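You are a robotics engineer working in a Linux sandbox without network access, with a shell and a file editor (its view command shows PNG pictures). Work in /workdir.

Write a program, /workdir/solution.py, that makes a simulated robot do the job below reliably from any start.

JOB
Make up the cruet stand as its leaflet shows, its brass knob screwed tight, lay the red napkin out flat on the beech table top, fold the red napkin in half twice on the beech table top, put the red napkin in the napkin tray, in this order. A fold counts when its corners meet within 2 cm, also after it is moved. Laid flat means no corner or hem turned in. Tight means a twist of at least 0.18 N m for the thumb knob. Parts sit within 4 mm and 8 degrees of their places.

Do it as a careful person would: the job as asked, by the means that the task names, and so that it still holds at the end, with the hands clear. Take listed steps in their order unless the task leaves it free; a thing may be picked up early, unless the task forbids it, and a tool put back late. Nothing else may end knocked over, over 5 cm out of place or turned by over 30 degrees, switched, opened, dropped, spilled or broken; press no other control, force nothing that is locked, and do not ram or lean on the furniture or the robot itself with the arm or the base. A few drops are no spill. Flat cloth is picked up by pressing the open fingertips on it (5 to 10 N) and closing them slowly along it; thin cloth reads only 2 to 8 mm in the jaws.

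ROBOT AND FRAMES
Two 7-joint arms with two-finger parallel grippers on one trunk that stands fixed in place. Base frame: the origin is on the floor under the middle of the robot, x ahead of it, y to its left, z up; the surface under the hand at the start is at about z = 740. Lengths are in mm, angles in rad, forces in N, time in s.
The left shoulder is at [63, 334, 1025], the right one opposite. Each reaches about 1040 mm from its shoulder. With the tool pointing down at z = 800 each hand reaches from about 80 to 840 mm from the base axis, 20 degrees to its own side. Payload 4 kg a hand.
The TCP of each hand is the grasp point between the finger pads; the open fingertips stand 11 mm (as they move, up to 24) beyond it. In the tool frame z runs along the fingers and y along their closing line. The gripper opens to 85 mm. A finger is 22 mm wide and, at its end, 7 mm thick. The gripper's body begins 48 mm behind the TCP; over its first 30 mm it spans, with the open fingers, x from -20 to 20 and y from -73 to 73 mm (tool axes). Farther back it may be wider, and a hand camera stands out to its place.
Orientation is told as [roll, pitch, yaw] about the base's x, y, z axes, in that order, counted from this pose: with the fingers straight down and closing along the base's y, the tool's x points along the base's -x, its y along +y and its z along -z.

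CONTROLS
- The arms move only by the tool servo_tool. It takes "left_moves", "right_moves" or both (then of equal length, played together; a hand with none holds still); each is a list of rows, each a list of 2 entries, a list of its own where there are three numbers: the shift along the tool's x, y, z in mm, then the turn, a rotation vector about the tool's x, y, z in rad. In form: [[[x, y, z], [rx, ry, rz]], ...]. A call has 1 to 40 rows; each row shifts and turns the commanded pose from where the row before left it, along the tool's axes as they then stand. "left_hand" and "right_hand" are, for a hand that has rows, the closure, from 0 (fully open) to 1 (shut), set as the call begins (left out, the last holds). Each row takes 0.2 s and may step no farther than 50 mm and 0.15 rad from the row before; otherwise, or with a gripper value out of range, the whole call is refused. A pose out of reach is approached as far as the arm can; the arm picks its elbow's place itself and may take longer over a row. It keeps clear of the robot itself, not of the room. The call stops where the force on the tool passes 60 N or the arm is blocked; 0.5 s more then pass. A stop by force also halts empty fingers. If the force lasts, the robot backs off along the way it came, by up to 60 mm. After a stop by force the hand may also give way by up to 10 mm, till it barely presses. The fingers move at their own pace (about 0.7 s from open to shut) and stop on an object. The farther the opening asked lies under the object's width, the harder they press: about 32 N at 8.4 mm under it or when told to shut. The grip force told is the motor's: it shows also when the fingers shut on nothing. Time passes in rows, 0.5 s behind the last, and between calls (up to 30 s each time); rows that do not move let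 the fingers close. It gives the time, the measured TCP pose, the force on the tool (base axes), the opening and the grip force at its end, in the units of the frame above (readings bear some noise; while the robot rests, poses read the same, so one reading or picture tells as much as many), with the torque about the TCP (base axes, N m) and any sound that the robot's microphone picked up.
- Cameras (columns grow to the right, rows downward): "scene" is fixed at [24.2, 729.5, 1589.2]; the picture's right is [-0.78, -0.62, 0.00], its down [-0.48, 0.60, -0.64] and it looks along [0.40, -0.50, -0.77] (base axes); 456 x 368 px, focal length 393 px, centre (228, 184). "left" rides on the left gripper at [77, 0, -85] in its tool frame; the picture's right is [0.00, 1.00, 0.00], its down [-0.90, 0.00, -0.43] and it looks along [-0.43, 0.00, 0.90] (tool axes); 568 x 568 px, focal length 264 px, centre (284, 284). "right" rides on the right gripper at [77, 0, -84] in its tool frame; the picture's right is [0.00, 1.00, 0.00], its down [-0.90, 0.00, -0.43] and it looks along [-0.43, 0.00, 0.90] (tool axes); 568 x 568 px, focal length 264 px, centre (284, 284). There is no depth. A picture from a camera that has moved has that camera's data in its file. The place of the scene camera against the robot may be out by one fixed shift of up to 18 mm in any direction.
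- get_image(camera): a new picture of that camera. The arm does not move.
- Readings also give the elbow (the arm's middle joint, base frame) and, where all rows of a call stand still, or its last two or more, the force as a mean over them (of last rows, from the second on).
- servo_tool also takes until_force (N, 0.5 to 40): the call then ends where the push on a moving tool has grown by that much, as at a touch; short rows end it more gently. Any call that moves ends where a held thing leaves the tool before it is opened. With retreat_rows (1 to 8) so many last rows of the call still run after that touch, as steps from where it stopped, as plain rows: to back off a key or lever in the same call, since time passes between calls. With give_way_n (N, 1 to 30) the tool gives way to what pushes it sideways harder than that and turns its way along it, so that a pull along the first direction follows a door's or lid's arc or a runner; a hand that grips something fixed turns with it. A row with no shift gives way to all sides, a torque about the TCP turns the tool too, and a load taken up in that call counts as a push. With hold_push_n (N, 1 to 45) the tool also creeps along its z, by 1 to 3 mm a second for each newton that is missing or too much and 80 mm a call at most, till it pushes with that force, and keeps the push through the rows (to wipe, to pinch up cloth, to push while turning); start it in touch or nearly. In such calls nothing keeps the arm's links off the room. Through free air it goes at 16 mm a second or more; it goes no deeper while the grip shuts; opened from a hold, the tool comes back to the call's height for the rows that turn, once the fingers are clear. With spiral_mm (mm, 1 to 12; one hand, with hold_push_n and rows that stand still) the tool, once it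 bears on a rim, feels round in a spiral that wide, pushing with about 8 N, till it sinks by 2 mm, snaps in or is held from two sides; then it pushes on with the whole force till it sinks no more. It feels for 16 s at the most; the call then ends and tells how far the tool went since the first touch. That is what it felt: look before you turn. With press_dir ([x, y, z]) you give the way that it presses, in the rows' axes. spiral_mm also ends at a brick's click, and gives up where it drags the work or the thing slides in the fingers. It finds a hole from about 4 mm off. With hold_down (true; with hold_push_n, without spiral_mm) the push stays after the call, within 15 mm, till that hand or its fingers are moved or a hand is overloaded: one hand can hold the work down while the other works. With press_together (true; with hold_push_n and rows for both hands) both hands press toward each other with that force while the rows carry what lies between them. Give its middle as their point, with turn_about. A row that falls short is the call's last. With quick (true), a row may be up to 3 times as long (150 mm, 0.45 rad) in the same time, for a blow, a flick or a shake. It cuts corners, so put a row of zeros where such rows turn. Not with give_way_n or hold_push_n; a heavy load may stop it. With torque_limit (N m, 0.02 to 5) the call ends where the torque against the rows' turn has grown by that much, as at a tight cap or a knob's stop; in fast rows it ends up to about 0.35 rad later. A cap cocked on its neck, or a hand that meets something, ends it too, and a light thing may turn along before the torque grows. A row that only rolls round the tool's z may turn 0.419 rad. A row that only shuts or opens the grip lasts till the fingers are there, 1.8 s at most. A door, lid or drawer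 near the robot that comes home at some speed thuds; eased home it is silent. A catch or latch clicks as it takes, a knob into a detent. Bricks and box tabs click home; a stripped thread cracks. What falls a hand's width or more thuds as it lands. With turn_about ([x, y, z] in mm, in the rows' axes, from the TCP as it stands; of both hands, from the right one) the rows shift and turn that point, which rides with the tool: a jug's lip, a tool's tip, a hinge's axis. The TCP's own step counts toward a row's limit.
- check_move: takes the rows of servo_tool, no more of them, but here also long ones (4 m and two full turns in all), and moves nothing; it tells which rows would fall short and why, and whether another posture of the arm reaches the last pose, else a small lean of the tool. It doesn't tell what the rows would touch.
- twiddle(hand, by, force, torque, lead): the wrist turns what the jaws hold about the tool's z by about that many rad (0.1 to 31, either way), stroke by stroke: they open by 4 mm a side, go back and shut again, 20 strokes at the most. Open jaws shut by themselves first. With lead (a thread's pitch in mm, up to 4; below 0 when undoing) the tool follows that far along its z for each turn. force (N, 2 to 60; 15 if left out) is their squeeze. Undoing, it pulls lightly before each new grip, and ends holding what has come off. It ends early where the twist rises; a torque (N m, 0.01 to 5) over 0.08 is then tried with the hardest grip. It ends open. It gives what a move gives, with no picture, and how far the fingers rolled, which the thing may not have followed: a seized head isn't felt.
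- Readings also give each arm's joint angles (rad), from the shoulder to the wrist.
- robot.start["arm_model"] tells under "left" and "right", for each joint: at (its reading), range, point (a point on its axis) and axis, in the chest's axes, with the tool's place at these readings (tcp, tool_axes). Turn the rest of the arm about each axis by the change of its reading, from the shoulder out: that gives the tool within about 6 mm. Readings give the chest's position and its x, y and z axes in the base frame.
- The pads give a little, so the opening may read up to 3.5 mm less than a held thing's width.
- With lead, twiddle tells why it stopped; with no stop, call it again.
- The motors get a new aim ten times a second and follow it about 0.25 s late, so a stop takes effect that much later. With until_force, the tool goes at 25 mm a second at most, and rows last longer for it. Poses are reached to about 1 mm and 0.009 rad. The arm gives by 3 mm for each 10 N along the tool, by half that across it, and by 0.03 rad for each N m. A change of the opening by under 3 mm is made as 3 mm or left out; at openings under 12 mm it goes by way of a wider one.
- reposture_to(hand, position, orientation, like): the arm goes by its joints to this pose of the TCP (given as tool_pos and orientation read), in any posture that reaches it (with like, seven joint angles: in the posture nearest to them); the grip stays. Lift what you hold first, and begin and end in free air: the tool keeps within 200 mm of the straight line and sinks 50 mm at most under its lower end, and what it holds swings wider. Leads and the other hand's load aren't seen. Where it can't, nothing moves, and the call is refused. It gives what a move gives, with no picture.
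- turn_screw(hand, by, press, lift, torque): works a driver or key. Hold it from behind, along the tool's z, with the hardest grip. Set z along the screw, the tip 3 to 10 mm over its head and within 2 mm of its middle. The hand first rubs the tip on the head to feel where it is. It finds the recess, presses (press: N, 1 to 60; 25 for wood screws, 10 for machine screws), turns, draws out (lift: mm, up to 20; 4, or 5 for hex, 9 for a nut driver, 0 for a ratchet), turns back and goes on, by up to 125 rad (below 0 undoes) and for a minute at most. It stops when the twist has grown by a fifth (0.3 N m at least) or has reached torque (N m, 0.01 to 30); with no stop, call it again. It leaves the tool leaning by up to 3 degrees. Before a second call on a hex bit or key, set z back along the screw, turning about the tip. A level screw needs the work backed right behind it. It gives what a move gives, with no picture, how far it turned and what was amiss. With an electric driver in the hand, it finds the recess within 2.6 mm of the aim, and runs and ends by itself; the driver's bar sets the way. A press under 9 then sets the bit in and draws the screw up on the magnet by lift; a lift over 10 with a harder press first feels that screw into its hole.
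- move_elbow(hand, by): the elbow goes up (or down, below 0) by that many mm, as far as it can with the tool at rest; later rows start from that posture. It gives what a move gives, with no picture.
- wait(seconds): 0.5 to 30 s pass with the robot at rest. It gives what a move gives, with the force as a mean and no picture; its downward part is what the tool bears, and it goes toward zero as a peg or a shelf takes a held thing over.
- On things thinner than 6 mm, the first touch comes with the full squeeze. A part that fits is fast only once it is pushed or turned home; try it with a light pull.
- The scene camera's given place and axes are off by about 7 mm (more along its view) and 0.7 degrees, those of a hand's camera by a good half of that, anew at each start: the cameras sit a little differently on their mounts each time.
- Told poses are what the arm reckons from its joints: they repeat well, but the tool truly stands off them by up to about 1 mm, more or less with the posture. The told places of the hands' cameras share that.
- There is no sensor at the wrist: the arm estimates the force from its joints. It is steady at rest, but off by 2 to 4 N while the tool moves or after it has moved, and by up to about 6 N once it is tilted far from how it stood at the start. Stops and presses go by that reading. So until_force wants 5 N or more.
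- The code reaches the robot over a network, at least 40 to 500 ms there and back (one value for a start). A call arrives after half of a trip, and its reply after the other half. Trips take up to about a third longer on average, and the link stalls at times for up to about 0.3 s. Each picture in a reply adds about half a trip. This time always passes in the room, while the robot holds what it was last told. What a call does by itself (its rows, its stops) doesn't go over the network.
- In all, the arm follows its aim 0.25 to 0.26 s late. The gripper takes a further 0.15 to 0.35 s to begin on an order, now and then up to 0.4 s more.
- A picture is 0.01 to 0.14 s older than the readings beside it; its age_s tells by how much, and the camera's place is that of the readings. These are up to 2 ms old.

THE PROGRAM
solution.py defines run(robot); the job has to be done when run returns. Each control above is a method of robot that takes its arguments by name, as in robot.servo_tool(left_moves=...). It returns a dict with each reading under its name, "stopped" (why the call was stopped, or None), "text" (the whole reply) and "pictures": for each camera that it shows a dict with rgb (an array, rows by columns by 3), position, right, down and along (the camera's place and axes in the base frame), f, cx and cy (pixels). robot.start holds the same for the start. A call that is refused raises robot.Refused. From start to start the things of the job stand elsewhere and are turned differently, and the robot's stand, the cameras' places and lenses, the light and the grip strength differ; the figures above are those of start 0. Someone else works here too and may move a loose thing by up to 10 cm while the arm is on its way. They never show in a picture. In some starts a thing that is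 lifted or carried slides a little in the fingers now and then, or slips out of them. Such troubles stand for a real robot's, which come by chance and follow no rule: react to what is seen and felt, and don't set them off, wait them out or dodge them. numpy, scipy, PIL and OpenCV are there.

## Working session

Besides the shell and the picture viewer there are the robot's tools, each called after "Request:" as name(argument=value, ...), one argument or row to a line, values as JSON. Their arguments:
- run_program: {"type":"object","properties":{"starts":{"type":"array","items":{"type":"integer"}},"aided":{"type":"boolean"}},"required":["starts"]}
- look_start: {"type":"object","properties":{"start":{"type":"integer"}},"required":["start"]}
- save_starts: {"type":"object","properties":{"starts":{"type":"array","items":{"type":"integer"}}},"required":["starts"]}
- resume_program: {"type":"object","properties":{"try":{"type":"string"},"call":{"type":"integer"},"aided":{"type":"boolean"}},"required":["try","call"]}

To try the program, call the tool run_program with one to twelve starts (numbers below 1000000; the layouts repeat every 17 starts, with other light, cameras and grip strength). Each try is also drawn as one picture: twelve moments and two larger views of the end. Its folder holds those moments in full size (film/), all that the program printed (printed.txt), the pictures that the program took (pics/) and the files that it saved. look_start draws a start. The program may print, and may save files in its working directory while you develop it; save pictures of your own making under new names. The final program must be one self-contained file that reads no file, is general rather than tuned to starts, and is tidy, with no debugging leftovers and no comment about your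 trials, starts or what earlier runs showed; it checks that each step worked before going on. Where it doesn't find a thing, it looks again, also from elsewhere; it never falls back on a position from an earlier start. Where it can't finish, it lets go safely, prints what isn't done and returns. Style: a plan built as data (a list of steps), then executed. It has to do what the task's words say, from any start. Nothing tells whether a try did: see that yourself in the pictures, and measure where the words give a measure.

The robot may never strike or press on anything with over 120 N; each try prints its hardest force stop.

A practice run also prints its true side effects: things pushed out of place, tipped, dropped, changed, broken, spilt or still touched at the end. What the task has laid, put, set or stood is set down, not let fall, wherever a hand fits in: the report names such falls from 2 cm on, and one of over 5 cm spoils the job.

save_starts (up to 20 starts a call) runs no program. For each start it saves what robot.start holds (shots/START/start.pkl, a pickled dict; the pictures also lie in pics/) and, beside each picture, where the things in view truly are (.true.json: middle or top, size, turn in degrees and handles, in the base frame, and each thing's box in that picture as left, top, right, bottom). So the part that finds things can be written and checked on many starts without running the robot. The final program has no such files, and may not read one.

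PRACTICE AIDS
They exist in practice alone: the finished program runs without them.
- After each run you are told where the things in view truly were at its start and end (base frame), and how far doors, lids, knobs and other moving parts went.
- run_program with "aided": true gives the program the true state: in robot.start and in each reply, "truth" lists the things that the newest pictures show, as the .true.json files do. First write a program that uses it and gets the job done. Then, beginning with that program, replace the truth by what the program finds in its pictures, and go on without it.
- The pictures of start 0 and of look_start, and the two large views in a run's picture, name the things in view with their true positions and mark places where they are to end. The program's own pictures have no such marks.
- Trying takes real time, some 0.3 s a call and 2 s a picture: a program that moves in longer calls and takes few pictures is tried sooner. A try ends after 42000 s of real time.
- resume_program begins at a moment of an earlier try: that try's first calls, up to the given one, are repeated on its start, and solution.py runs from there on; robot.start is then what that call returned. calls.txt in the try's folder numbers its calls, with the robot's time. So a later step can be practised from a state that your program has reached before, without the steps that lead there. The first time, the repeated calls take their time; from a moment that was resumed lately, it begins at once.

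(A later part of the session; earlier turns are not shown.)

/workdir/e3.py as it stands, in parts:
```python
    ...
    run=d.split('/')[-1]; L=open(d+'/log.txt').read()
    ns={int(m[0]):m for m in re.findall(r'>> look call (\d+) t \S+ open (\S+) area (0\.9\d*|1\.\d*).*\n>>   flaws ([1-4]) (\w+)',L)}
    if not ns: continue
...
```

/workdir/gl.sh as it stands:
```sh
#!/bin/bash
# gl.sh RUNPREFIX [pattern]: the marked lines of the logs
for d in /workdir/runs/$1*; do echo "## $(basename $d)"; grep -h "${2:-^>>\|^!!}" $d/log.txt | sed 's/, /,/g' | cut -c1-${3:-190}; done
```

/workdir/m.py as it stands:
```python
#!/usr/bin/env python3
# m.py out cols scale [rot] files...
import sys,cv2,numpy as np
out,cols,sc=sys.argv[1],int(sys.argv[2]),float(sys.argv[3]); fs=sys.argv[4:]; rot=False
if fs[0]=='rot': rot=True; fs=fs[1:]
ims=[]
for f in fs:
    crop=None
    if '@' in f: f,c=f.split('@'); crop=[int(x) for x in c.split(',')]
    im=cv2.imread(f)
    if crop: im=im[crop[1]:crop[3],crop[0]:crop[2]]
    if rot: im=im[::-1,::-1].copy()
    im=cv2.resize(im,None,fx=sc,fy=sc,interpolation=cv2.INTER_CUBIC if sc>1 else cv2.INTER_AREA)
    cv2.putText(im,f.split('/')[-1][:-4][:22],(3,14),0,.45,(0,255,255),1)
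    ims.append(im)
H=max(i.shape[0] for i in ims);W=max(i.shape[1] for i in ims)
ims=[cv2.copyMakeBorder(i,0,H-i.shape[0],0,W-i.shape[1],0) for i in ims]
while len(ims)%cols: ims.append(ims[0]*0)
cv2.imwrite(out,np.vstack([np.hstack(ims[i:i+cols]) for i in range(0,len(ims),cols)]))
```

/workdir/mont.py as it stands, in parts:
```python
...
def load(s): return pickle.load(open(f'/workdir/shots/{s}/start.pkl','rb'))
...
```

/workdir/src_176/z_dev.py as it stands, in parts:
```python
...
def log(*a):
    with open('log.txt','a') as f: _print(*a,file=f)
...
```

```bash
cd /workdir && ./gl.sh 177 '>> ==\|^!!\|RESULT\|>> jut\|>>   by\|brink\|>> strip\|>> packet' 150 | cut -c1-150 | head -250
```

```text
## 177_start103
!! FAILED put the post over the rod 40 stopped in row 2 (left hand): the held thing left the tool; the commanded pose is now the measured one
>> == cruet done 6 real 13 min
>> == flat: True call 456 real 24 min
>> == fold1: True call 501 real 26 min
>> strip call 506 t 1028.0 open 0.52 area 0.491 30 [392,248,741] [-14,-5,1] 21 [392,-73,741] [-9,9,1]
>> == check1: True call 506 real 27 min
>> RESULT1 15
>> jut call 509 t 1035.9 open 0.52 area 0.483 30 [392,248,741] [-14,-5,1] 21 [392,-73,741] [-9,9,1]
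>>   by [-56.   0.   0.]
>> jut call 519 t 1047.9 open 0.52 area 0.486 03 [319,233,728] [15,6,2] 21 [394,-76,741] [-11,7,1]
>>   by [2. 0. 0.]
>>   brink 348.5 [326.5        209.54958967 741.        ]
!! FAILED fold2 560 the left hand cannot reach [406. -81. 785.]
>> == fold2: False call 570 real 31 min
>> strip call 574 t 1131.3 open 0.27 area 0.24 order 0213 [389,-76,741] [[3,3,0],[-10,11,1],[2,13,10]] SPREAD 16 15
!! FAILED check1 574 the corners of the napkin do not meet
>> == check1: False call 581 real 31 min
>> RESULT1 15
>> jut call 584 t 1148.6 open 0.27 area 0.243 order 0213 [389,-76,741] [[3,3,0],[-10,11,1],[2,13,10]] SPREAD 16 15
>>   by [-32.  50.   0.]
>> jut call 592 t 1159.0 open 0.26 area 0.248 order 0213 [349,-29,741] [[13,2,0],[1,9,1],[7,15,5]] SPREAD 17 16
>>   by [-1.  0.  0.]
>>   brink 348.5 [325.         100.16020578 741.        ]
>> == fold2: True call 631 real 35 min
>> packet call 636 t 1219.3 open 0.16 area 0.141 order 0213 [329,3,733] [[14,4,7],[3,11,8],[9,16,12]] SPREAD 21 18
!! FAILED check2 636 the corners of the napkin do not meet
>> == check2: False call 643 real 35 min
>> RESULT2 21
>> jut call 649 t 1238.7 open 0.16 area 0.148 order 0213 [329,3,733] [[14,4,7],[3,11,8],[9,16,12]] SPREAD 21 18
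>>   by [-62.   0.   0.]
>> jut call 658 t 1251.0 open 0.13 area 0.093 order 0123 [329,9,666] [[-6,10,6],[0,3,14],[-9,11,17]] SPREAD 22 14
>>   by [-35.   0.   0.]
!! FAILED stow 666 the napkin was not found
>> == stow: False call 673 real 36 min
!! FAILED flat 683 the napkin was not found
>> == flat: False call 692 real 37 min
## 177_start104
!! FAILED put the rice vinegar cruet in its well 133 the rice vinegar cruet does not sit in its place
!! FAILED put the rice vinegar cruet in its well 184 the rice vinegar cruet does not sit in its place
!! FAILED put the rice vinegar cruet in its well 234 the rice vinegar cruet does not sit in its place
>> == cruet done 2 real 11 min
## 177_start105
>> == cruet done 6 real 14 min
>> == flat: True call 474 real 28 min
>> == fold1: True call 521 real 31 min
>> strip call 527 t 1188.3 open 0.51 area 0.468 12 [306,275,741] [-5,1,3] 03 [284,-41,742] [0,4,3]
>> == check1: True call 527 real 31 min
>> RESULT1 6
>> jut call 530 t 1196.5 open 0.51 area 0.477 12 [306,275,741] [-5,1,3] 03 [284,-41,742] [0,4,3]
>>   by [-80.  30.   0.]
>> jut call 539 t 1209.3 open 0.51 area 0.47 21 [215,289,726] [11,4,1] 03 [275,-24,742] [-2,4,2]
>>   by [ 4. 20.  0.]
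!! FAILED fold2 541 the left hand cannot reach [233. 285. 834.]
>> == fold2: False call 549 real 32 min
>> strip call 558 t 1239.0 open 0.51 area 0.449 21 [215,289,726] [11,4,1] 03 [275,-24,742] [-2,4,2]
>> == check1: True call 558 real 32 min
>> RESULT1 12
>> jut call 561 t 1248.0 open 0.51 area 0.471 21 [215,289,726] [11,4,1] 03 [275,-24,742] [-2,4,2]
>>   by [ 3. 20.  0.]
!! FAILED fold2 563 the left hand cannot reach [235. 286. 834.]
>> == fold2: False call 571 real 32 min
!! FAILED flat 727 the napkin is not in the left hand
>> == flat: False call 745 real 45 min
!! TIME CAP
## 177_start106
>> == cruet done 6 real 14 min
!! TIME CAP
## 177_start107
>> == cruet done 6 real 12 min
!! FAILED flat 287 stopped in row 1 (right hand): the force on the tool passed its limit at 60 N (the readings are from after the stop); the commanded
>> == flat: False call 296 real 13 min
>> == flat: True call 406 real 22 min
!! FAILED fold1 443 the fingers took too much or too little of the corners
>> == fold1: False call 452 real 25 min
>> == flat: True call 455 real 25 min
>> == fold1: True call 498 real 28 min
>> strip call 503 t 1097.3 open 0.52 area 0.476 03 [326,204,741] [19,8,0] 21 [341,-106,741] [-8,2,2]
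>> == check1: True call 503 real 28 min
>> RESULT1 21
>> jut call 507 t 1108.1 open 0.52 area 0.485 03 [326,204,741] [19,8,0] 21 [341,-106,741] [-8,2,2]
>>   by [-55.  45.   0.]
>> jut call 519 t 1124.4 open 0.52 area 0.487 03 [268,244,736] [20,8,4] 21 [317,-69,741] [-8,3,2]
>>   by [4. 0. 0.]
>>   brink 298.5 [275.         220.41417436 741.        ]
!! FAILED fold2 532 the right hand cannot reach [410. 250. 904.]
!! LETGO the left hand cannot reach [309. 381. 950.]
>> == fold2: False call 538 real 30 min
>> strip call 541 t 1169.2 open 0.51 area 0.478 03 [268,246,733] [20,7,7] 21 [315,-67,741] [-8,3,2]
>> == check1: True call 541 real 30 min
>> RESULT1 22
>> jut call 544 t 1178.4 open 0.51 area 0.488 03 [268,246,733] [20,7,7] 21 [315,-67,741] [-8,3,2]
>>   by [5. 0. 0.]
>> jut call 553 t 1191.3 open 0.51 area 0.488 03 [271,247,736] [20,7,4] 21 [315,-67,741] [-8,3,2]
>>   by [1. 0. 0.]
>>   brink 298.5 [276.5        222.31033912 741.        ]
!! FAILED fold2 566 the right hand cannot reach [412. 251. 904.]
!! LETGO the left hand cannot reach [308. 378. 950.]
>> == fold2: False call 572 real 32 min
!! TIME CAP
## 177_start108
>> == cruet done 6 real 11 min
>> == flat: True call 383 real 20 min
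>> == fold1: True call 436 real 24 min
>> strip call 442 t 924.1 open 0.51 area 0.47 01 [316,184,741] [20,-23,2] 32 [359,-133,741] [0,8,1]
>> == check1: True call 442 real 24 min
>> RESULT1 31
>> == flat: True call 489 real 26 min
!! FAILED fold1 514 the fingers did not take the corners cleanly
>> == fold1: False call 523 real 28 min
>> == flat: True call 526 real 28 min
>> == fold1: True call 579 real 31 min
>> strip call 585 t 1129.9 open 0.51 area 0.472 01 [340,192,742] [5,-1,6] 32 [365,-127,741] [-13,8,0]
>> == check1: True call 585 real 32 min
>> RESULT1 15
>> jut call 588 t 1137.7 open 0.51 area 0.465 01 [340,192,742] [5,-1,6] 32 [365,-127,741] [-13,8,0]
>>   by [-71.  70.   0.]
>> jut call 597 t 1150.0 open 0.51 area 0.472 01 [340,192,742] [4,-1,6] 32 [365,-127,741] [-14,8,0]
>>   by [-70.  65.   0.]
>> jut call 607 t 1162.8 open 0.51 area 0.473 01 [340,192,742] [4,-1,6] 32 [365,-127,741] [-14,8,0]
>>   by [-71.  65.   0.]
>> jut call 615 t 1174.2 open 0.51 area 0.47 01 [340,192,742] [4,-1,6] 32 [365,-127,741] [-14,8,0]
>>   by [-70.  65.   0.]
!! FAILED fold2 620 the corner does not jut over the table's edge
>> == fold2: False call 628 real 33 min
>> strip call 631 t 1200.5 open 0.52 area 0.48 01 [291,230,742] [2,-1,7] 32 [348,-87,741] [-18,6,0]
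>> == check1: True call 631 real 33 min
>> RESULT1 19
>> jut call 634 t 1208.8 open 0.52 area 0.484 01 [291,230,742] [2,-1,7] 32 [348,-87,741] [-18,6,0]
>>   by [-20.  30.   0.]
>> jut call 643 t 1219.8 open 0.52 area 0.484 01 [291,230,742] [2,-1,7] 32 [348,-87,741] [-18,6,0]
>>   by [-20.  30.   0.]
>> jut call 652 t 1231.1 open 0.52 area 0.483 01 [291,230,742] [2,-1,7] 32 [348,-87,741] [-18,6,0]
>>   by [-21.  30.   0.]
>> jut call 661 t 1242.3 open 0.52 area 0.483 01 [291,230,742] [2,-1,7] 32 [348,-87,741] [-18,6,0]
>>   by [-21.  30.   0.]
!! FAILED fold2 667 the corner does not jut over the table's edge
>> == fold2: False call 675 real 34 min
>> == flat: True call 768 real 41 min
>> == fold1: True call 820 real 45 min
>> strip call 825 t 1489.8 open 0.51 area 0.49 12 [362,199,741] [-8,-12,0] 03 [336,-121,741] [4,7,3]
>> == check1: True call 825 real 45 min
>> RESULT1 14
>> jut call 828 t 1497.5 open 0.51 area 0.486 12 [362,199,741] [-8,-12,0] 03 [336,-121,741] [4,7,3]
>>   by [-86.  65.   0.]
>> jut call 837 t 1509.9 open 0.53 area 0.503 12 [356,202,741] [-21,-2,0] 03 [336,-120,741] [4,7,3]
>>   by [-63.  60.   0.]
>> jut call 846 t 1521.8 open 0.53 area 0.503 12 [356,202,741] [-21,-3,0] 03 [336,-120,741] [4,7,3]
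>>   by [-62.  60.   0.]
>> jut call 854 t 1533.6 open 0.53 area 0.503 12 [356,202,741] [-21,-3,0] 03 [336,-120,741] [4,7,3]
>>   by [-63.  60.   0.]
!! FAILED fold2 860 the corner does not jut over the table's edge
>> == fold2: False call 868 real 47 min
>> strip call 872 t 1560.5 open 0.53 area 0.501 12 [356,202,741] [-21,-3,0] 03 [336,-120,741] [4,7,3]
>> == check1: True call 872 real 47 min
>> RESULT1 21
>> jut call 875 t 1568.5 open 0.53 area 0.504 12 [356,202,741] [-21,-3,0] 03 [336,-120,741] [4,7,3]
>>   by [-63.  60.   0.]
>> jut call 884 t 1580.2 open 0.53 area 0.504 12 [325,228,741] [-22,-3,0] 03 [332,-93,741] [3,7,3]
>>   by [-31.  35.   0.]
>> jut call 893 t 1591.4 open 0.53 area 0.503 12 [325,228,741] [-22,-3,0] 03 [332,-93,741] [3,7,3]
>>   by [-31.  35.   0.]
!! TIME CAP
## 177_start109
>> == cruet done 6 real 13 min
>> == flat: True call 774 real 47 min
!! TIME CAP
## 177_start110
>> == cruet done 6 real 14 min
!! FAILED flat 389 the napkin is not in the left hand
>> == flat: False call 399 real 22 min
>> == flat: True call 526 real 29 min
!! FAILED fold1 565 the fingers took too much or too little of the corners
>> == fold1: False call 574 real 32 min
>> == flat: True call 619 real 35 min
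>> == fold1: True call 663 real 38 min
>> strip call 668 t 1420.5 open 0.52 area 0.493 03 [456,223,741] [7,-2,0] 21 [431,-92,743] [-8,5,2]
>> == check1: True call 668 real 38 min
>> RESULT1 10
>> jut call 671 t 1429.2 open 0.52 area 0.46 03 [456,223,741] [7,-2,0] 21 [431,-92,743] [-8,5,2]
>>   by [-88.   0.   0.]
>> jut call 679 t 1441.4 open 0.5 area 0.463 03 [374,206,708] [21,-1,2] 21 [426,-102,744] [-9,3,1]
>>   by [-12.   0.   0.]
>> jut call 690 t 1456.7 open 0.49 area 0.443 03 [379,197,692] [12,2,7] 21 [426,-102,743] [-8,2,2]
>>   by [-23.   0.   0.]
>> jut call 700 t 1469.2 open 0.45 area 0.409 03 [385,186,667] [10,6,11] 21 [430,-105,743] [-9,1,2]
>>   by [-15.   0.   0.]
!! FAILED fold2 706 the corner does not jut over the table's edge
>> == fold2: False call 714 real 40 min
>> strip call 719 t 1497.4 open 0.43 area 0.383 03 [388,177,652] [9,6,10] 21 [432,-106,743] [-9,1,2]
>> == check1: True call 719 real 40 min
>> RESULT1 15
>> jut call 724 t 1506.9 open 0.43 area 0.384 03 [388,177,652] [9,6,10] 21 [432,-106,743] [-9,1,2]
>>   by [-18.   0.   0.]
>> jut call 734 t 1521.6 open 0.41 area 0.35 03 [387,165,632] [13,5,11] 21 [435,-107,743] [-9,1,2]
>>   by [-22.   0.   0.]
>> jut call 743 t 1532.9 open 0.4 area 0.342 03 [388,162,627] [13,6,11] 21 [436,-107,743] [-9,0,2]
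>>   by [-6.  0.  0.]
>>   brink 398.0 [413.         227.59484155 741.        ]
!! FAILED fold2 746 the corner does not jut over the table's edge
>> == fold2: False call 754 real 41 min
!! TIME CAP
## 177_start111
>> == cruet done 6 real 15 min
>> == flat: True call 432 real 23 min
>> == fold1: True call 477 real 26 min
>> strip call 482 t 1185.0 open 0.51 area 0.472 01 [369,198,741] [1,-5,3] 32 [402,-117,741] [-10,52,0]
>> == check1: True call 482 real 26 min
>> RESULT1 53
!! TIME CAP
## 177_start114
>> == cruet done 6 real 12 min
>> == flat: True call 385 real 21 min
>> == fold1: True call 429 real 24 min
>> strip call 434 t 925.4 open 0.49 area 0.466 30 [295,200,741] [7,-5,1] 21 [286,-116,742] [-8,7,2]
>> == check1: True call 434 real 24 min
>> RESULT1 11
>> jut call 437 t 934.1 open 0.49 area 0.472 30 [295,200,741] [7,-5,1] 21 [286,-116,742] [-8,7,2]
>>   by [-73. 115.   0.]
>> jut call 446 t 947.8 open 0.46 area 0.404 03 [235,299,699] [7,10,11] 12 [224,-2,727] [12,-7,6]
>>   by [-16.   0.   0.]
>> jut call 456 t 961.1 open 0.46 area 0.401 03 [235,299,699] [7,10,11] 12 [224,-2,727] [12,-7,6]
>>   by [-10.   0.   0.]
>> jut call 465 t 972.2 open 0.45 area 0.388 03 [231,297,693] [6,9,11] 12 [224,-3,727] [12,-6,6]
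>>   by [-7.  0.  0.]
!! FAILED fold2 467 the left hand cannot reach [244. 304. 834.]
>> == fold2: False call 475 real 25 min
>> strip call 486 t 1003.4 open 0.45 area 0.367 03 [231,297,693] [6,9,11] 12 [224,-3,727] [12,-6,6]
!! FAILED check1 486 the corners of the napkin do not meet
>> == check1: False call 495 real 26 min
>> RESULT1 15
>> jut call 498 t 1023.0 open 0.45 area 0.387 03 [231,297,693] [6,9,11] 12 [224,-3,727] [12,-6,6]
>>   by [-7.  0.  0.]
>> jut call 508 t 1034.4 open 0.43 area 0.365 03 [237,295,680] [5,9,12] 12 [225,-5,725] [11,-5,8]
>>   by [-18.   0.   0.]
>> jut call 518 t 1046.3 open 0.43 area 0.359 03 [237,294,678] [4,9,13] 12 [225,-5,725] [11,-6,8]
>>   by [-18.   0.   0.]
>> jut call 529 t 1059.4 open 0.39 area 0.322 03 [244,285,656] [0,13,17] 12 [229,-10,719] [8,-4,12]
>>   by [-18.   0.   0.]
!! FAILED fold2 535 the corner does not jut over the table's edge
>> == fold2: False call 543 real 27 min
!! FAILED flat 553 the napkin was not found
>> == flat: False call 562 real 28 min
## 177_start115
>> == cruet done 6 real 14 min
>> == flat: True call 528 real 34 min
>> == fold1: True call 575 real 37 min
>> strip call 580 t 1401.1 open 0.51 area 0.493 30 [410,381,741] [-11,-2,1] 12 [384,69,741] [7,-7,0]
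>> == check1: True call 580 real 37 min
>> RESULT1 11
```

```bash
cd /workdir && cat src/z_dev.py | head -40; grep -n "^#58[8-9]\|^#59[0-7]" runs/177_start108/log.txt | cut -c1-260; echo; grep -n "^#51[0-9]" runs/177_start103/log.txt | cut -c1-260; grep -h ">> ==\|^!!\|RESULT\|>> jut\|>>   by\|brink" runs/177_start115/log.txt runs/177_start118/log.txt | sed 's/, /,/g' | cut -c1-150 | tail -32
```

```text
# ---- development aids
import time as _time, json as _json, pickle as _pickle, os as _os
_call=Body.call
_n=[0]
def log(*a):
    with open('log.txt','a') as f: _print(*a,file=f)
import builtins as _b
_print=_b.print
def _logged(self,control,**a):
    t=_time.time(); r=_call(self,control,**a); _n[0]+=1
    hs=[h for h in HANDS if h+'_moves' in a or a.get('hand')==h]
    if control=='get_image':
        if SAVE_PICS:
            c=dict(r['pictures'][a['camera']]); c['png']=cv2.imencode('.jpg',c.pop('rgb'),[cv2.IMWRITE_JPEG_QUALITY,93,cv2.IMWRITE_JPEG_SAMPLING_FACTOR,cv2.IMWRITE_JPEG_SAMPLING_FACTOR_444])[1]
            with open('data.pkl','ab') as f: _pickle.dump(dict(n=_n[0],cam=a['camera'],pic=c,truth=r.get('truth'),tag=TAG[0],now={k:v for k,v in self.now.items() if k.startswith(('left_','right_'))}),f)
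        n=[t for t in (r.get('truth') or []) if t['name']=='red napkin']
        if DEV_LOG: log(f'#{_n[0]}   pic',a['camera'],*([n[0].get('own_corners'),n[0].get('lies_open')] if n else []))
        return r
    extra={k:str(v)[:150] for k,v in r.items() if not k.startswith(('left_','right_','chest','left joints','right joints','stopped')) and k not in('text','truth','pictures','time_s')}
    if DEV_LOG and 'time_s' in r: log(f"#{_n[0]} {r['time_s']} {control[:5]}",*[f"{h[0].upper()}{len(a.get(h+'_moves',[]))} {np.round(r[h+'_tool_pos'],1).tolist()} {np.round(r[h+'_orientation'],2).tolist()} q{np.round(r[h+'_joint angles'][3:],1).tolist()} F{np.round(r[h+'_wrist_force']).astype(int).tolist()} w{r[h+'_grip_width']} g{r[h+'_grip_force']}" for h in hs],(r['stopped'] or '')[:75],f'[{_time.time()-t:.0f}s]',extra or '')
    return r
DEV_LOG=True
SAVE_PICS=True
TAG=['']
Body.call=_logged
_init=Body.__init__
def _init2(self,robot):
    if 'arm_model' not in robot.start:
        robot.start['arm_model']=_pickle.load(open('/workdir/shots/0/start.pkl','rb'))['arm_model']
    if 'left_tool_pos' not in robot.start: robot.start.update(robot.wait(seconds=0.5))
    _init(self,robot)
Body.__init__=_init2
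def thing(b,name):
    for t in b.now.get('truth') or []:
        if t['name']==name and 'centre' in t: return t
def pic(b,c): return b.call('get_image',camera=c)['pictures'][c]
def DEV(*a): pass
682:#588   pic left [[340.0, 192.0, 742.0], [345.0, 191.0, 748.0], [352.0, -119.0, 741.0], [365.0, -127.0, 741.0]] 0.51
685:#589 1139.5 servo L4 [402.4, 142.5, 903.1] [-0.0, -0.0, -3.14] q[1.9, 0.3, 0.9, -0.8] F[2, 0, 5] w0.0 g15.7  [1s] 
686:#590 1141.3 servo L5 [401.9, 142.2, 770.0] [-0.0, -0.0, -3.14] q[2.0, 0.6, 0.5, -1.0] F[0, 0, 3] w0.0 g16.6  [2s] 
687:#591 1142.0 servo L1 [402.8, 143.2, 771.4] [-0.0, 0.0, -3.14] q[2.0, 0.6, 0.5, -1.0] F[0, 0, 3] w0.0 g16.7  [2s] 
688:#592 1144.0 servo L7 [402.3, 142.2, 768.7] [-0.0, -0.0, -3.14] q[2.0, 0.6, 0.5, -1.0] F[0, 1, 4] w0.0 g16.7  [5s] 
689:#593 1146.6 servo L10 [332.5, 213.3, 767.3] [-0.0, 0.0, -3.14] q[2.3, 0.6, 0.3, -1.1] F[1, 1, 5] w0.0 g15.7  [7s] 
690:#594 1147.6 servo L2 [332.9, 214.2, 835.7] [-0.0, 0.0, -3.14] q[2.3, 0.4, 0.6, -0.9] F[1, 2, 4] w0.0 g15.8  [1s] 
691:#595 1148.6 servo L2 [332.4, 213.9, 902.5] [-0.0, 0.0, -3.14] q[2.2, 0.2, 0.8, -0.7] F[1, 1, 4] w0.0 g15.7  [1s] 
692:#596 1150.0 servo L4 [279.2, 83.5, 1009.0] [0.0, 0.01, 3.14] q[1.9, 0.1, 1.2, -1.0] F[2, 0, 4] w85.3 g0.1  [1s] 
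693:#597   pic left [[340.0, 192.0, 742.0], [344.0, 191.0, 748.0], [351.0, -119.0, 741.0], [365.0, -127.0, 741.0]] 0.51

575:#510 1038.0 servo L4 [440.3, 198.1, 902.2] [-0.0, -0.0, 3.14] q[1.9, 0.4, 0.9, -0.7] F[0, -1, 2] w0.0 g25.9  [1s] 
576:#511 1039.6 servo L5 [439.9, 198.9, 768.8] [-0.0, -0.0, 3.14] q[2.0, 0.6, 0.6, -0.9] F[1, 0, 2] w0.0 g25.8  [2s] 
577:#512 1040.3 servo L1 [439.6, 199.2, 771.5] [-0.0, -0.0, 3.14] q[2.0, 0.6, 0.6, -0.9] F[1, 1, 1] w0.0 g26.2  [2s] 
578:#513 1042.3 servo L7 [439.9, 199.0, 765.9] [-0.0, -0.0, 3.14] q[2.0, 0.6, 0.6, -0.9] F[1, -1, 3] w0.0 g25.7  [5s] 
579:#514 1044.1 servo L6 [384.1, 198.3, 765.3] [-0.0, 0.0, 3.14] q[2.2, 0.6, 0.4, -1.0] F[2, -4, 6] w0.0 g25.6  [6s] 
580:#515 1045.0 servo L2 [383.3, 197.3, 833.3] [-0.0, 0.0, 3.14] q[2.1, 0.5, 0.6, -0.9] F[-1, 0, 2] w0.0 g25.8  [2s] 
581:#516 1046.0 servo L2 [383.6, 198.0, 902.2] [-0.0, 0.0, 3.14] q[2.0, 0.3, 0.9, -0.7] F[2, -1, 0] w0.0 g26.4  [1s] 
582:#517 1047.2 servo L3 [329.4, 136.1, 1007.7] [0.0, 0.0, -3.14] q[1.9, 0.1, 1.2, -0.8] F[1, 1, 1] w85.1 g0.1  [1s] 
583:#518 1047.9 servo L1 [331.2, 137.3, 1010.0] [-0.0, -0.0, -3.14] q[1.8, 0.1, 1.2, -0.8] F[0, 0, 0] w85.1 g0.0  [1s] 
584:#519   pic left [[319.0, 233.0, 728.0], [383.0, -69.0, 742.0], [394.0, -76.0, 741.0], [334.0, 239.0, 730.0]] 0.52
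>> == cruet done 6 real 14 min
>> == flat: True call 528 real 34 min
>> == fold1: True call 575 real 37 min
>> == check1: True call 580 real 37 min
>> RESULT1 11
>> jut call 585 t 1414.8 open 0.51 area 0.483 30 [410,381,741] [-11,-2,1] 12 [384,69,741] [7,-7,0]
>>   by [-79.   0.   0.]
>> jut call 594 t 1431.7 open 0.51 area 0.473 03 [319,364,716] [10,5,7] 12 [380,62,741] [9,-5,0]
>>   by [-1.  0.  0.]
>>   brink 349.0 [330.5        338.83708999 741.        ]
!! FAILED fold2 608 the right hand cannot reach [433. 380. 773.]
>> == fold2: False call 618 real 40 min
>> == check1: True call 629 real 40 min
>> RESULT1 16
>> jut call 633 t 1514.7 open 0.51 area 0.468 03 [332,364,704] [2,3,8] 12 [373,68,741] [14,-8,0]
>>   by [-20.   0.   0.]
>> jut call 644 t 1533.3 open 0.48 area 0.439 03 [338,358,684] [2,3,10] 12 [375,66,741] [14,-8,0]
>>   by [-16.   0.   0.]
>> jut call 653 t 1549.0 open 0.46 area 0.415 03 [340,349,667] [0,4,9] 12 [377,64,741] [15,-7,0]
>>   by [-18.   0.   0.]
>> jut call 662 t 1563.2 open 0.44 area 0.386 03 [344,337,648] [-1,5,10] 12 [379,63,741] [15,-6,0]
>>   by [-22.   0.   0.]
!! FAILED fold2 668 the corner does not jut over the table's edge
>> == fold2: False call 676 real 43 min
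!! TIME CAP
>> == cruet done 6 real 11 min
!! TIME CAP
```

```bash
cd /workdir && cat k9.py; for s in 103 107 115 114; do echo "## $s"; grep -h -B1 "cannot reach" runs/177_start$s/log.txt | cut -c1-520 | head -4; done
```

```text
import pickle
exec(open('/workdir/src/a_core.py').read())
s=pickle.load(open('/workdir/shots/0/start.pkl','rb'))
arms={h:Arm(s['arm_model'][h],np.array(s['chest position'])) for h in HANDS}
def path(h,poses):
    a=arms[h]; q=np.array(s[h+'_joint angles']); last=a.forward(q)[:2]; out=[]
    for p in poses:
        q,w=a.follow(q,glide(last,p,rows_needed(last,p,40,swing=0.2))); last=p; out.append((q.copy(),w))
    return out
def tp(p,R): return np.array(p,float)-R[:,2]*20,R
for front in (258,308,408):
  for h,sg in (('left',1),('right',-1)):
    for y in ((100,200,300,370) if h=='left' else (-250,-170,-100,-20,50)):
      o=[]
      for yaw in (0,np.pi):
        R=down(yaw,0.9,-sg*np.pi/2)
        r=path(h,[tp([450,y,950],down(sg*yaw/2)),tp([400,y,900],down(yaw)),tp([front-15,y,800],R),tp([front-15,y,740],R)])
        o.append(f'{r[-1][0].round(1).tolist()} miss {r[-1][1]:.0f}')
      print(front,h,y,*o)
print('fold1 yaw 0')
for h,sg in (('left',1),('right',-1)):
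  for yc in (-50,200):
    print(h,yc,[(q[6].round(2),round(w)) for q,w in path(h,[tp([x,yc+sg*110,z],down(0)) for x,z in((300,1030),(570,875),(400,750))])])
## 103
#560 1102.5 servo L3 [402.4, -75.2, 777.3] [-0.82, 0.19, -2.96] q[0.3, 0.0, 2.0, -1.2] F[-1, 2, 5] w35.6 g0.1  [6s] {'left hand out of reach, approached as far as the arm can': 'row 3 (row 3: joint 6 at its end (1 is at the shoulder); short by 7.0 mm and 0.0 rad)'}
!! FAILED fold2 560 the left hand cannot reach [406. -81. 785.]
## 107
#532 1149.8 servo R10 [410.2, 136.5, 958.5] [0.0, -0.05, -3.02] q[1.0, 0.2, 1.4, -0.9] F[0, 0, 0] w39.1 g0.0  [10s] {'right hand out of reach, approached as far as the arm can': 'row 8 (row 8: the arm would meet the other arm; short by 38.0 mm and 0.0 rad)', 'stops so far': '1, the hardest at 60 N'}
!! FAILED fold2 532 the right hand cannot reach [410. 250. 904.]
--
#538 1158.6 servo L3 [314.5, 342.4, 938.6] [0.84, 0.0, 3.1] q[2.1, -0.8, 2.1, 2.0] F[-2, 0, 1] w49.9 g0.0 R3 [501.0, 1.0, 1018.4] [0.0, -0.06, -3.02] q[1.0, 0.2, 1.5, -0.6] F[0, 0, 1] w50.4 g0.1  [2s] {'left hand out of reach, approached as far as the arm can': 'row 3 (row 3: joint 1, 6 at its end (1 is at the shoulder); short by 40.0 mm and 0.0 rad)', 'stops so far': '1, the hardest at 60 N'}
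## 115
#608 1458.5 servo R3 [436.4, 370.7, 818.1] [-0.2, 0.1, -2.92] q[0.1, -0.4, 1.5, -0.8] F[0, 2, 1] w39.1 g0.1  [7s] {'right hand out of reach, approached as far as the arm can': 'row 1 (row 1: joint 4 at its end (1 is at the shoulder); short by 6.0 mm and 0.035 rad)'}
!! FAILED fold2 608 the right hand cannot reach [433. 380. 773.]
## 114
#467 975.5 servo L2 [244.7, 304.1, 857.5] [-0.0, 0.0, -3.14] q[2.5, -0.7, 0.8, 0.9] F[1, -1, 2] w85.2 g0.2  [1s] {'left hand out of reach, approached as far as the arm can': 'row 2 (row 2: joint 4 at its end (1 is at the shoulder); short by 25.0 mm and 0.0 rad)'}
!! FAILED fold2 467 the left hand cannot reach [244. 304. 834.]
```

```bash
cd /workdir && python3 m.py v/a.png 8 0.55 runs/177_start106/s*look.png runs/177_start109/s*look.png runs/177_start118/s*look.png; ls runs/177_start1{06,09,18}/s*look.png | wc -l; grep -h ">> look\|taut\|missed\|flaws" runs/177_start106/log.txt | sed 's/, /,/g; s/\[\[.*tips//; s/\[\[.*//' | cut -c1-90 | tr '\n' ' ' | sed 's/>> look/\n/g; s/>>  //g'; python3 - <<'E'
import json,glob
for s in range(17):
    f=sorted(glob.glob(f'/workdir/shots/{s}/**/*scene*.true.json',recursive=True))[0]
    t=json.load(open(f)); t=t if isinstance(t,list) else t.get('things',t)
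    print(s,[(x['name'][:9],[round(v) for v in x.get('centre',x.get('top',[0]))[:2]],[round(v) for v in x.get('size',[0])[:2]],x.get('turn',x.get('turn_deg'))) for x in t if any(k in x['name'] for k in('peg','board','basket','rack'))])
E
```

```text
38

 call 292 t 792.1 open 0.32 area 0.285   flaws 0 [10,3,1,0,0,2,6,14]  missed right  missed right 
 call 323 t 845.3 open 0.44 area 0.401   flaws 0 [33,84,23,0]  taut259  #342  [([480,198,1076],1.7),([480,-61,1076],1.7)] 
 call 364 t 923.9 open 0.7 area 0.666   flaws 0 [32,88,89,62]  taut231  #384  [([479,185,1073],2.0),([482,-46,1075],2.0)] 
 call 409 t 1009.9 open 0.97 area 0.938   flaws 1 [88,87,79,55]  taut229  #429  [([482,186,1074],2.0),([478,-43,1074],2.0)] 
 call 452 t 1094.8 open 0.99 area 0.958   flaws 1 [54,86,86,87]  taut230  #470  [([478,184,1072],2.0),([480,-45,1073],2.0)] 
 call 493 t 1174.3 open 1.0 area 0.969   flaws 1 [53,84,82,88]  missed left  taut231  #518  [([479,186,1075],2.0),([479,-46,1076],2.0)] 
 call 542 t 1266.8 open 0.99 area 0.961   flaws 1 [87,89,83,43]  taut233  #562  [([481,186,1074],2.0),([485,-46,1076],2.0)] 
 call 586 t 1353.9 open 1.0 area 0.968   flaws 1 [88,87,82,60]  taut322  #606  [([480,231,1076],2.0),([478,-92,1075],2.0)] 
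 call 630 t 1435.3 open 0.74 area 0.704   flaws 0 [71,0,17,90]  taut231  #650  [([481,187,1075],2.0),([479,-44,1075],2.0)] 
 call 672 t 1514.0 open 0.95 area 0.921   flaws 1 [83,88,85,60]  taut232  #693  [([481,187,1075],2.0),([481,-45,1073],2.0)] 0 [('peg board', [457, 543], [55, 115], None)]
1 [('peg board', [462, 451], [55, 115], None), ('linen bas', [740, -240], [240, 170], None)]
2 [('linen bas', [773, -151], [240, 170], None), ('peg board', [433, 502], [55, 115], None)]
3 [('peg board', [416, 402], [55, 115], None)]
4 [('linen bas', [659, -244], [240, 170], None), ('peg board', [389, 492], [55, 115], None)]
5 [('peg board', [379, 410], [55, 115], None), ('linen bas', [752, -267], [240, 170], None)]
6 [('peg board', [385, 355], [55, 115], None)]
7 [('peg board', [451, 479], [55, 115], None), ('linen bas', [788, -301], [240, 170], None)]
8 [('peg board', [546, 416], [55, 115], None)]
9 [('peg board', [444, 369], [55, 115], None)]
10 [('peg board', [434, 330], [55, 115], None), ('linen bas', [721, -321], [240, 170], None)]
11 [('peg board', [328, 446], [55, 115], None), ('linen bas', [719, -229], [240, 170], None)]
12 [('linen bas', [718, -309], [240, 170], None), ('peg board', [438, 412], [55, 115], None)]
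13 [('peg board', [436, 500], [55, 115], None)]
14 [('peg board', [509, 383], [55, 115], None), ('linen bas', [797, -372], [240, 170], None)]
15 [('linen bas', [723, -162], [240, 170], None), ('peg board', [405, 495], [55, 115], None)]
16 [('peg board', [531, 330], [55, 115], None), ('linen bas', [791, -385], [240, 170], None)]
```

View /workdir/v/a.png

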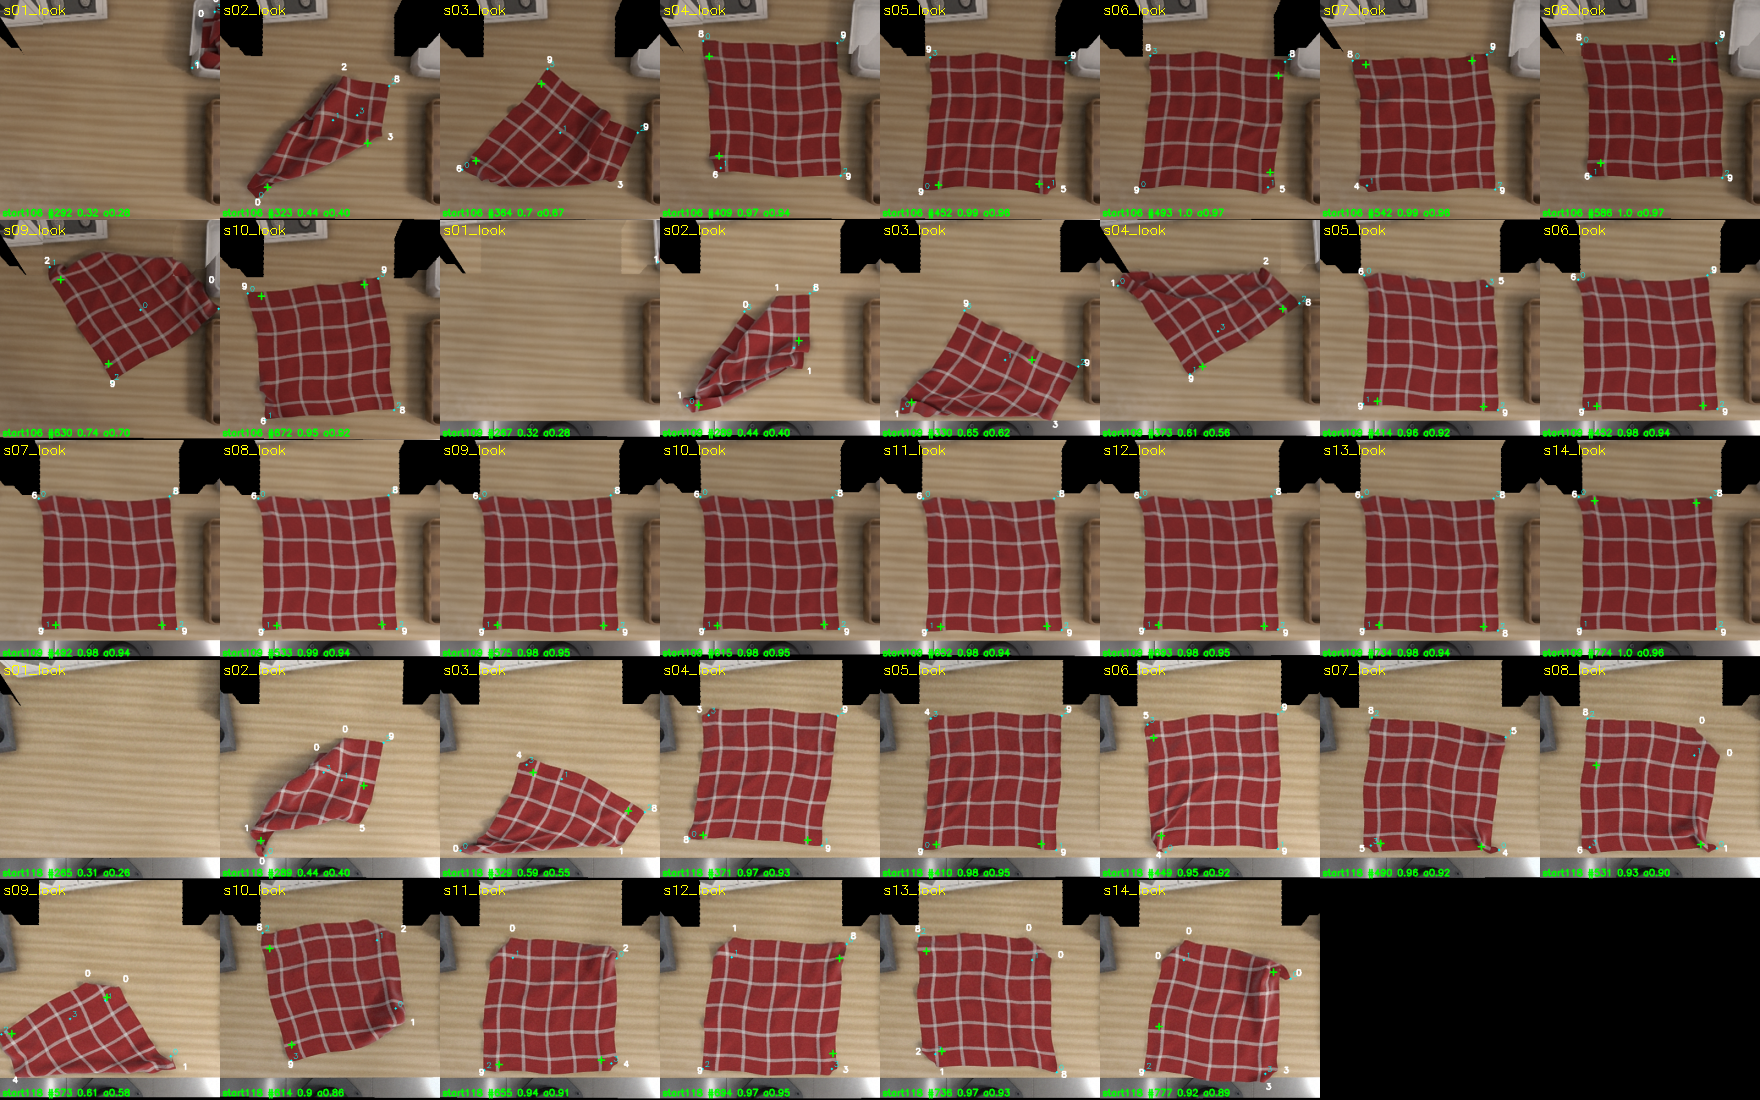

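```bash
cd /workdir && cat ears.py; cat lp.py | head -20
```

```text
import re,glob,sys,numpy as np,ast
rows=[]
for f in sorted(glob.glob(f'/workdir/runs/{sys.argv[1]}_*/log.txt')):
    C=None;cur={}
    for l in open(f):
        m=re.search(r'pic \w+ (\[\[.*\]\])',l)
        if m: C=np.array(ast.literal_eval(m.group(1)))
        m=re.match(r'>>   (pinched|taut\d+|laid|unpinched) +#(\d+).*tips (.*)',l)
        if m:
            t=ast.literal_eval(m.group(3)); k=m.group(1)[:4]
            if k=='pinc': cur={}
            cur[k]=(C,[np.array(a[0],float) for a in t],[a[1] for a in t],m.group(1),m.group(2))
            if k=='unpi' and 'taut' in cur and 'laid' in cur and int(cur['taut'][3][4:])<262:
                for h,s in((0,1),(1,-1)):
                    C,T=cur['taut'][:2]; i=np.linalg.norm(C-T[h],axis=1).argmin(); o=[]
                    for k in('pinc','taut','laid','unpi'):
                        C,T,W=cur[k][:3]; out=(T[0]-T[1])*[1,1,0]; out*=s/np.linalg.norm(out); fw=np.cross(out,[0,0,1])
                        ref=cur['laid'] if k!='pinc' else cur[k]
                        fold=np.ptp(cur['laid'][0][:,0])<100
                        fw*=np.sign(fw@(ref[1][h]-ref[0].mean(0)) if not(fold and k!='pinc') else -fw[0])
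                        d=C[i]-T[h]; o.append('%3d %3d %3d'%(d@out,d@fw,d[2]))
                    rows.append((int(o[3].split()[0]),f.split('/')[3][-3:],cur['taut'][4],'LR'[h],'F' if fold else ' ',cur['taut'][3][4:],cur['taut'][2][h],' | '.join(o)))
for r in sorted(rows): print(*r[1:])
import pickle,cv2,numpy as np,sys,glob
f=open(glob.glob(f'/workdir/runs/{sys.argv[1]}*/data.pkl')[0],'rb'); D=[]
while True:
    try: D.append(pickle.load(f))
    except EOFError: break
want=[int(a) for a in sys.argv[2:]]
ims=[cv2.resize(cv2.imdecode(d['pic']['png'],1)[:,:,::-1],(568,568)) for d in ([D[i] for i in want] if want[0]<0 else [d for d in D if d['n'] in want])]
cv2.imwrite('/workdir/v/a.png',np.hstack(ims))
```

```bash
cd /workdir && cat > fl.py <<'E'
import pickle,cv2,numpy as np,sys,glob,re
# fl.py RUN start:corner ... : the corner as it shows in every look, plus while hanging
rows=[]
for a in sys.argv[2:]:
    s,k=map(int,a.split(':')); d=glob.glob(f'/workdir/runs/{sys.argv[1]}_start{s}')[0]
    looks=[int(m) for m in re.findall(r'>> look call (\d+)',open(d+'/log.txt').read())][1:11]
    f=open(d+'/data.pkl','rb'); D=[]
    while True:
        try: D.append(pickle.load(f))
        except EOFError: break
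    row=[]
    for n in looks:
        best=None
        for x in D:
            if n-8<=x['n']<=n+11 and x['cam']!='scene':
                t=[t for t in x['truth'] or [] if t['name']=='red napkin']
                if not t: continue
                c=np.array(t[0]['own_corners'][k]); p=x['pic']; v=c-p['position']; z=v@p['along']; u=p['cx']+p['f']*(v@p['right'])/z; w=p['cy']+p['f']*(v@p['down'])/z
                if 30<u<538 and 30<w<(330 if z<230 else 420) and (best is None or z<best[0]): best=z,u,w,p,c
        if best is None: row.append(np.zeros((170,170,3),np.uint8)); continue
        z,u,w,p,c=best; r=int(42*p['f']/z); im=cv2.copyMakeBorder(cv2.imdecode(p['png'],1)[:,:,::-1],r,r,r,r,0)[int(w):int(w)+2*r,int(u):int(u)+2*r]
        im=np.clip(cv2.resize(im,(170,170),interpolation=cv2.INTER_CUBIC).astype(np.float32)**0.8*3.8,0,255).astype(np.uint8); cv2.circle(im,(85,85),2,(255,255,0),-1); cv2.putText(im,f'{s} #{n} z{c[2]:.0f}',(2,12),0,.42,(0,255,0),1); row.append(im)
    rows.append(np.hstack(row+[np.zeros((170,170,3),np.uint8)]*(10-len(row))))
cv2.imwrite('/workdir/v/a.png',np.vstack(rows))
E
python3 fl.py 177 106:1 109:0 118:3 118:2 118:1 118:0
```

```text
(no output)
```

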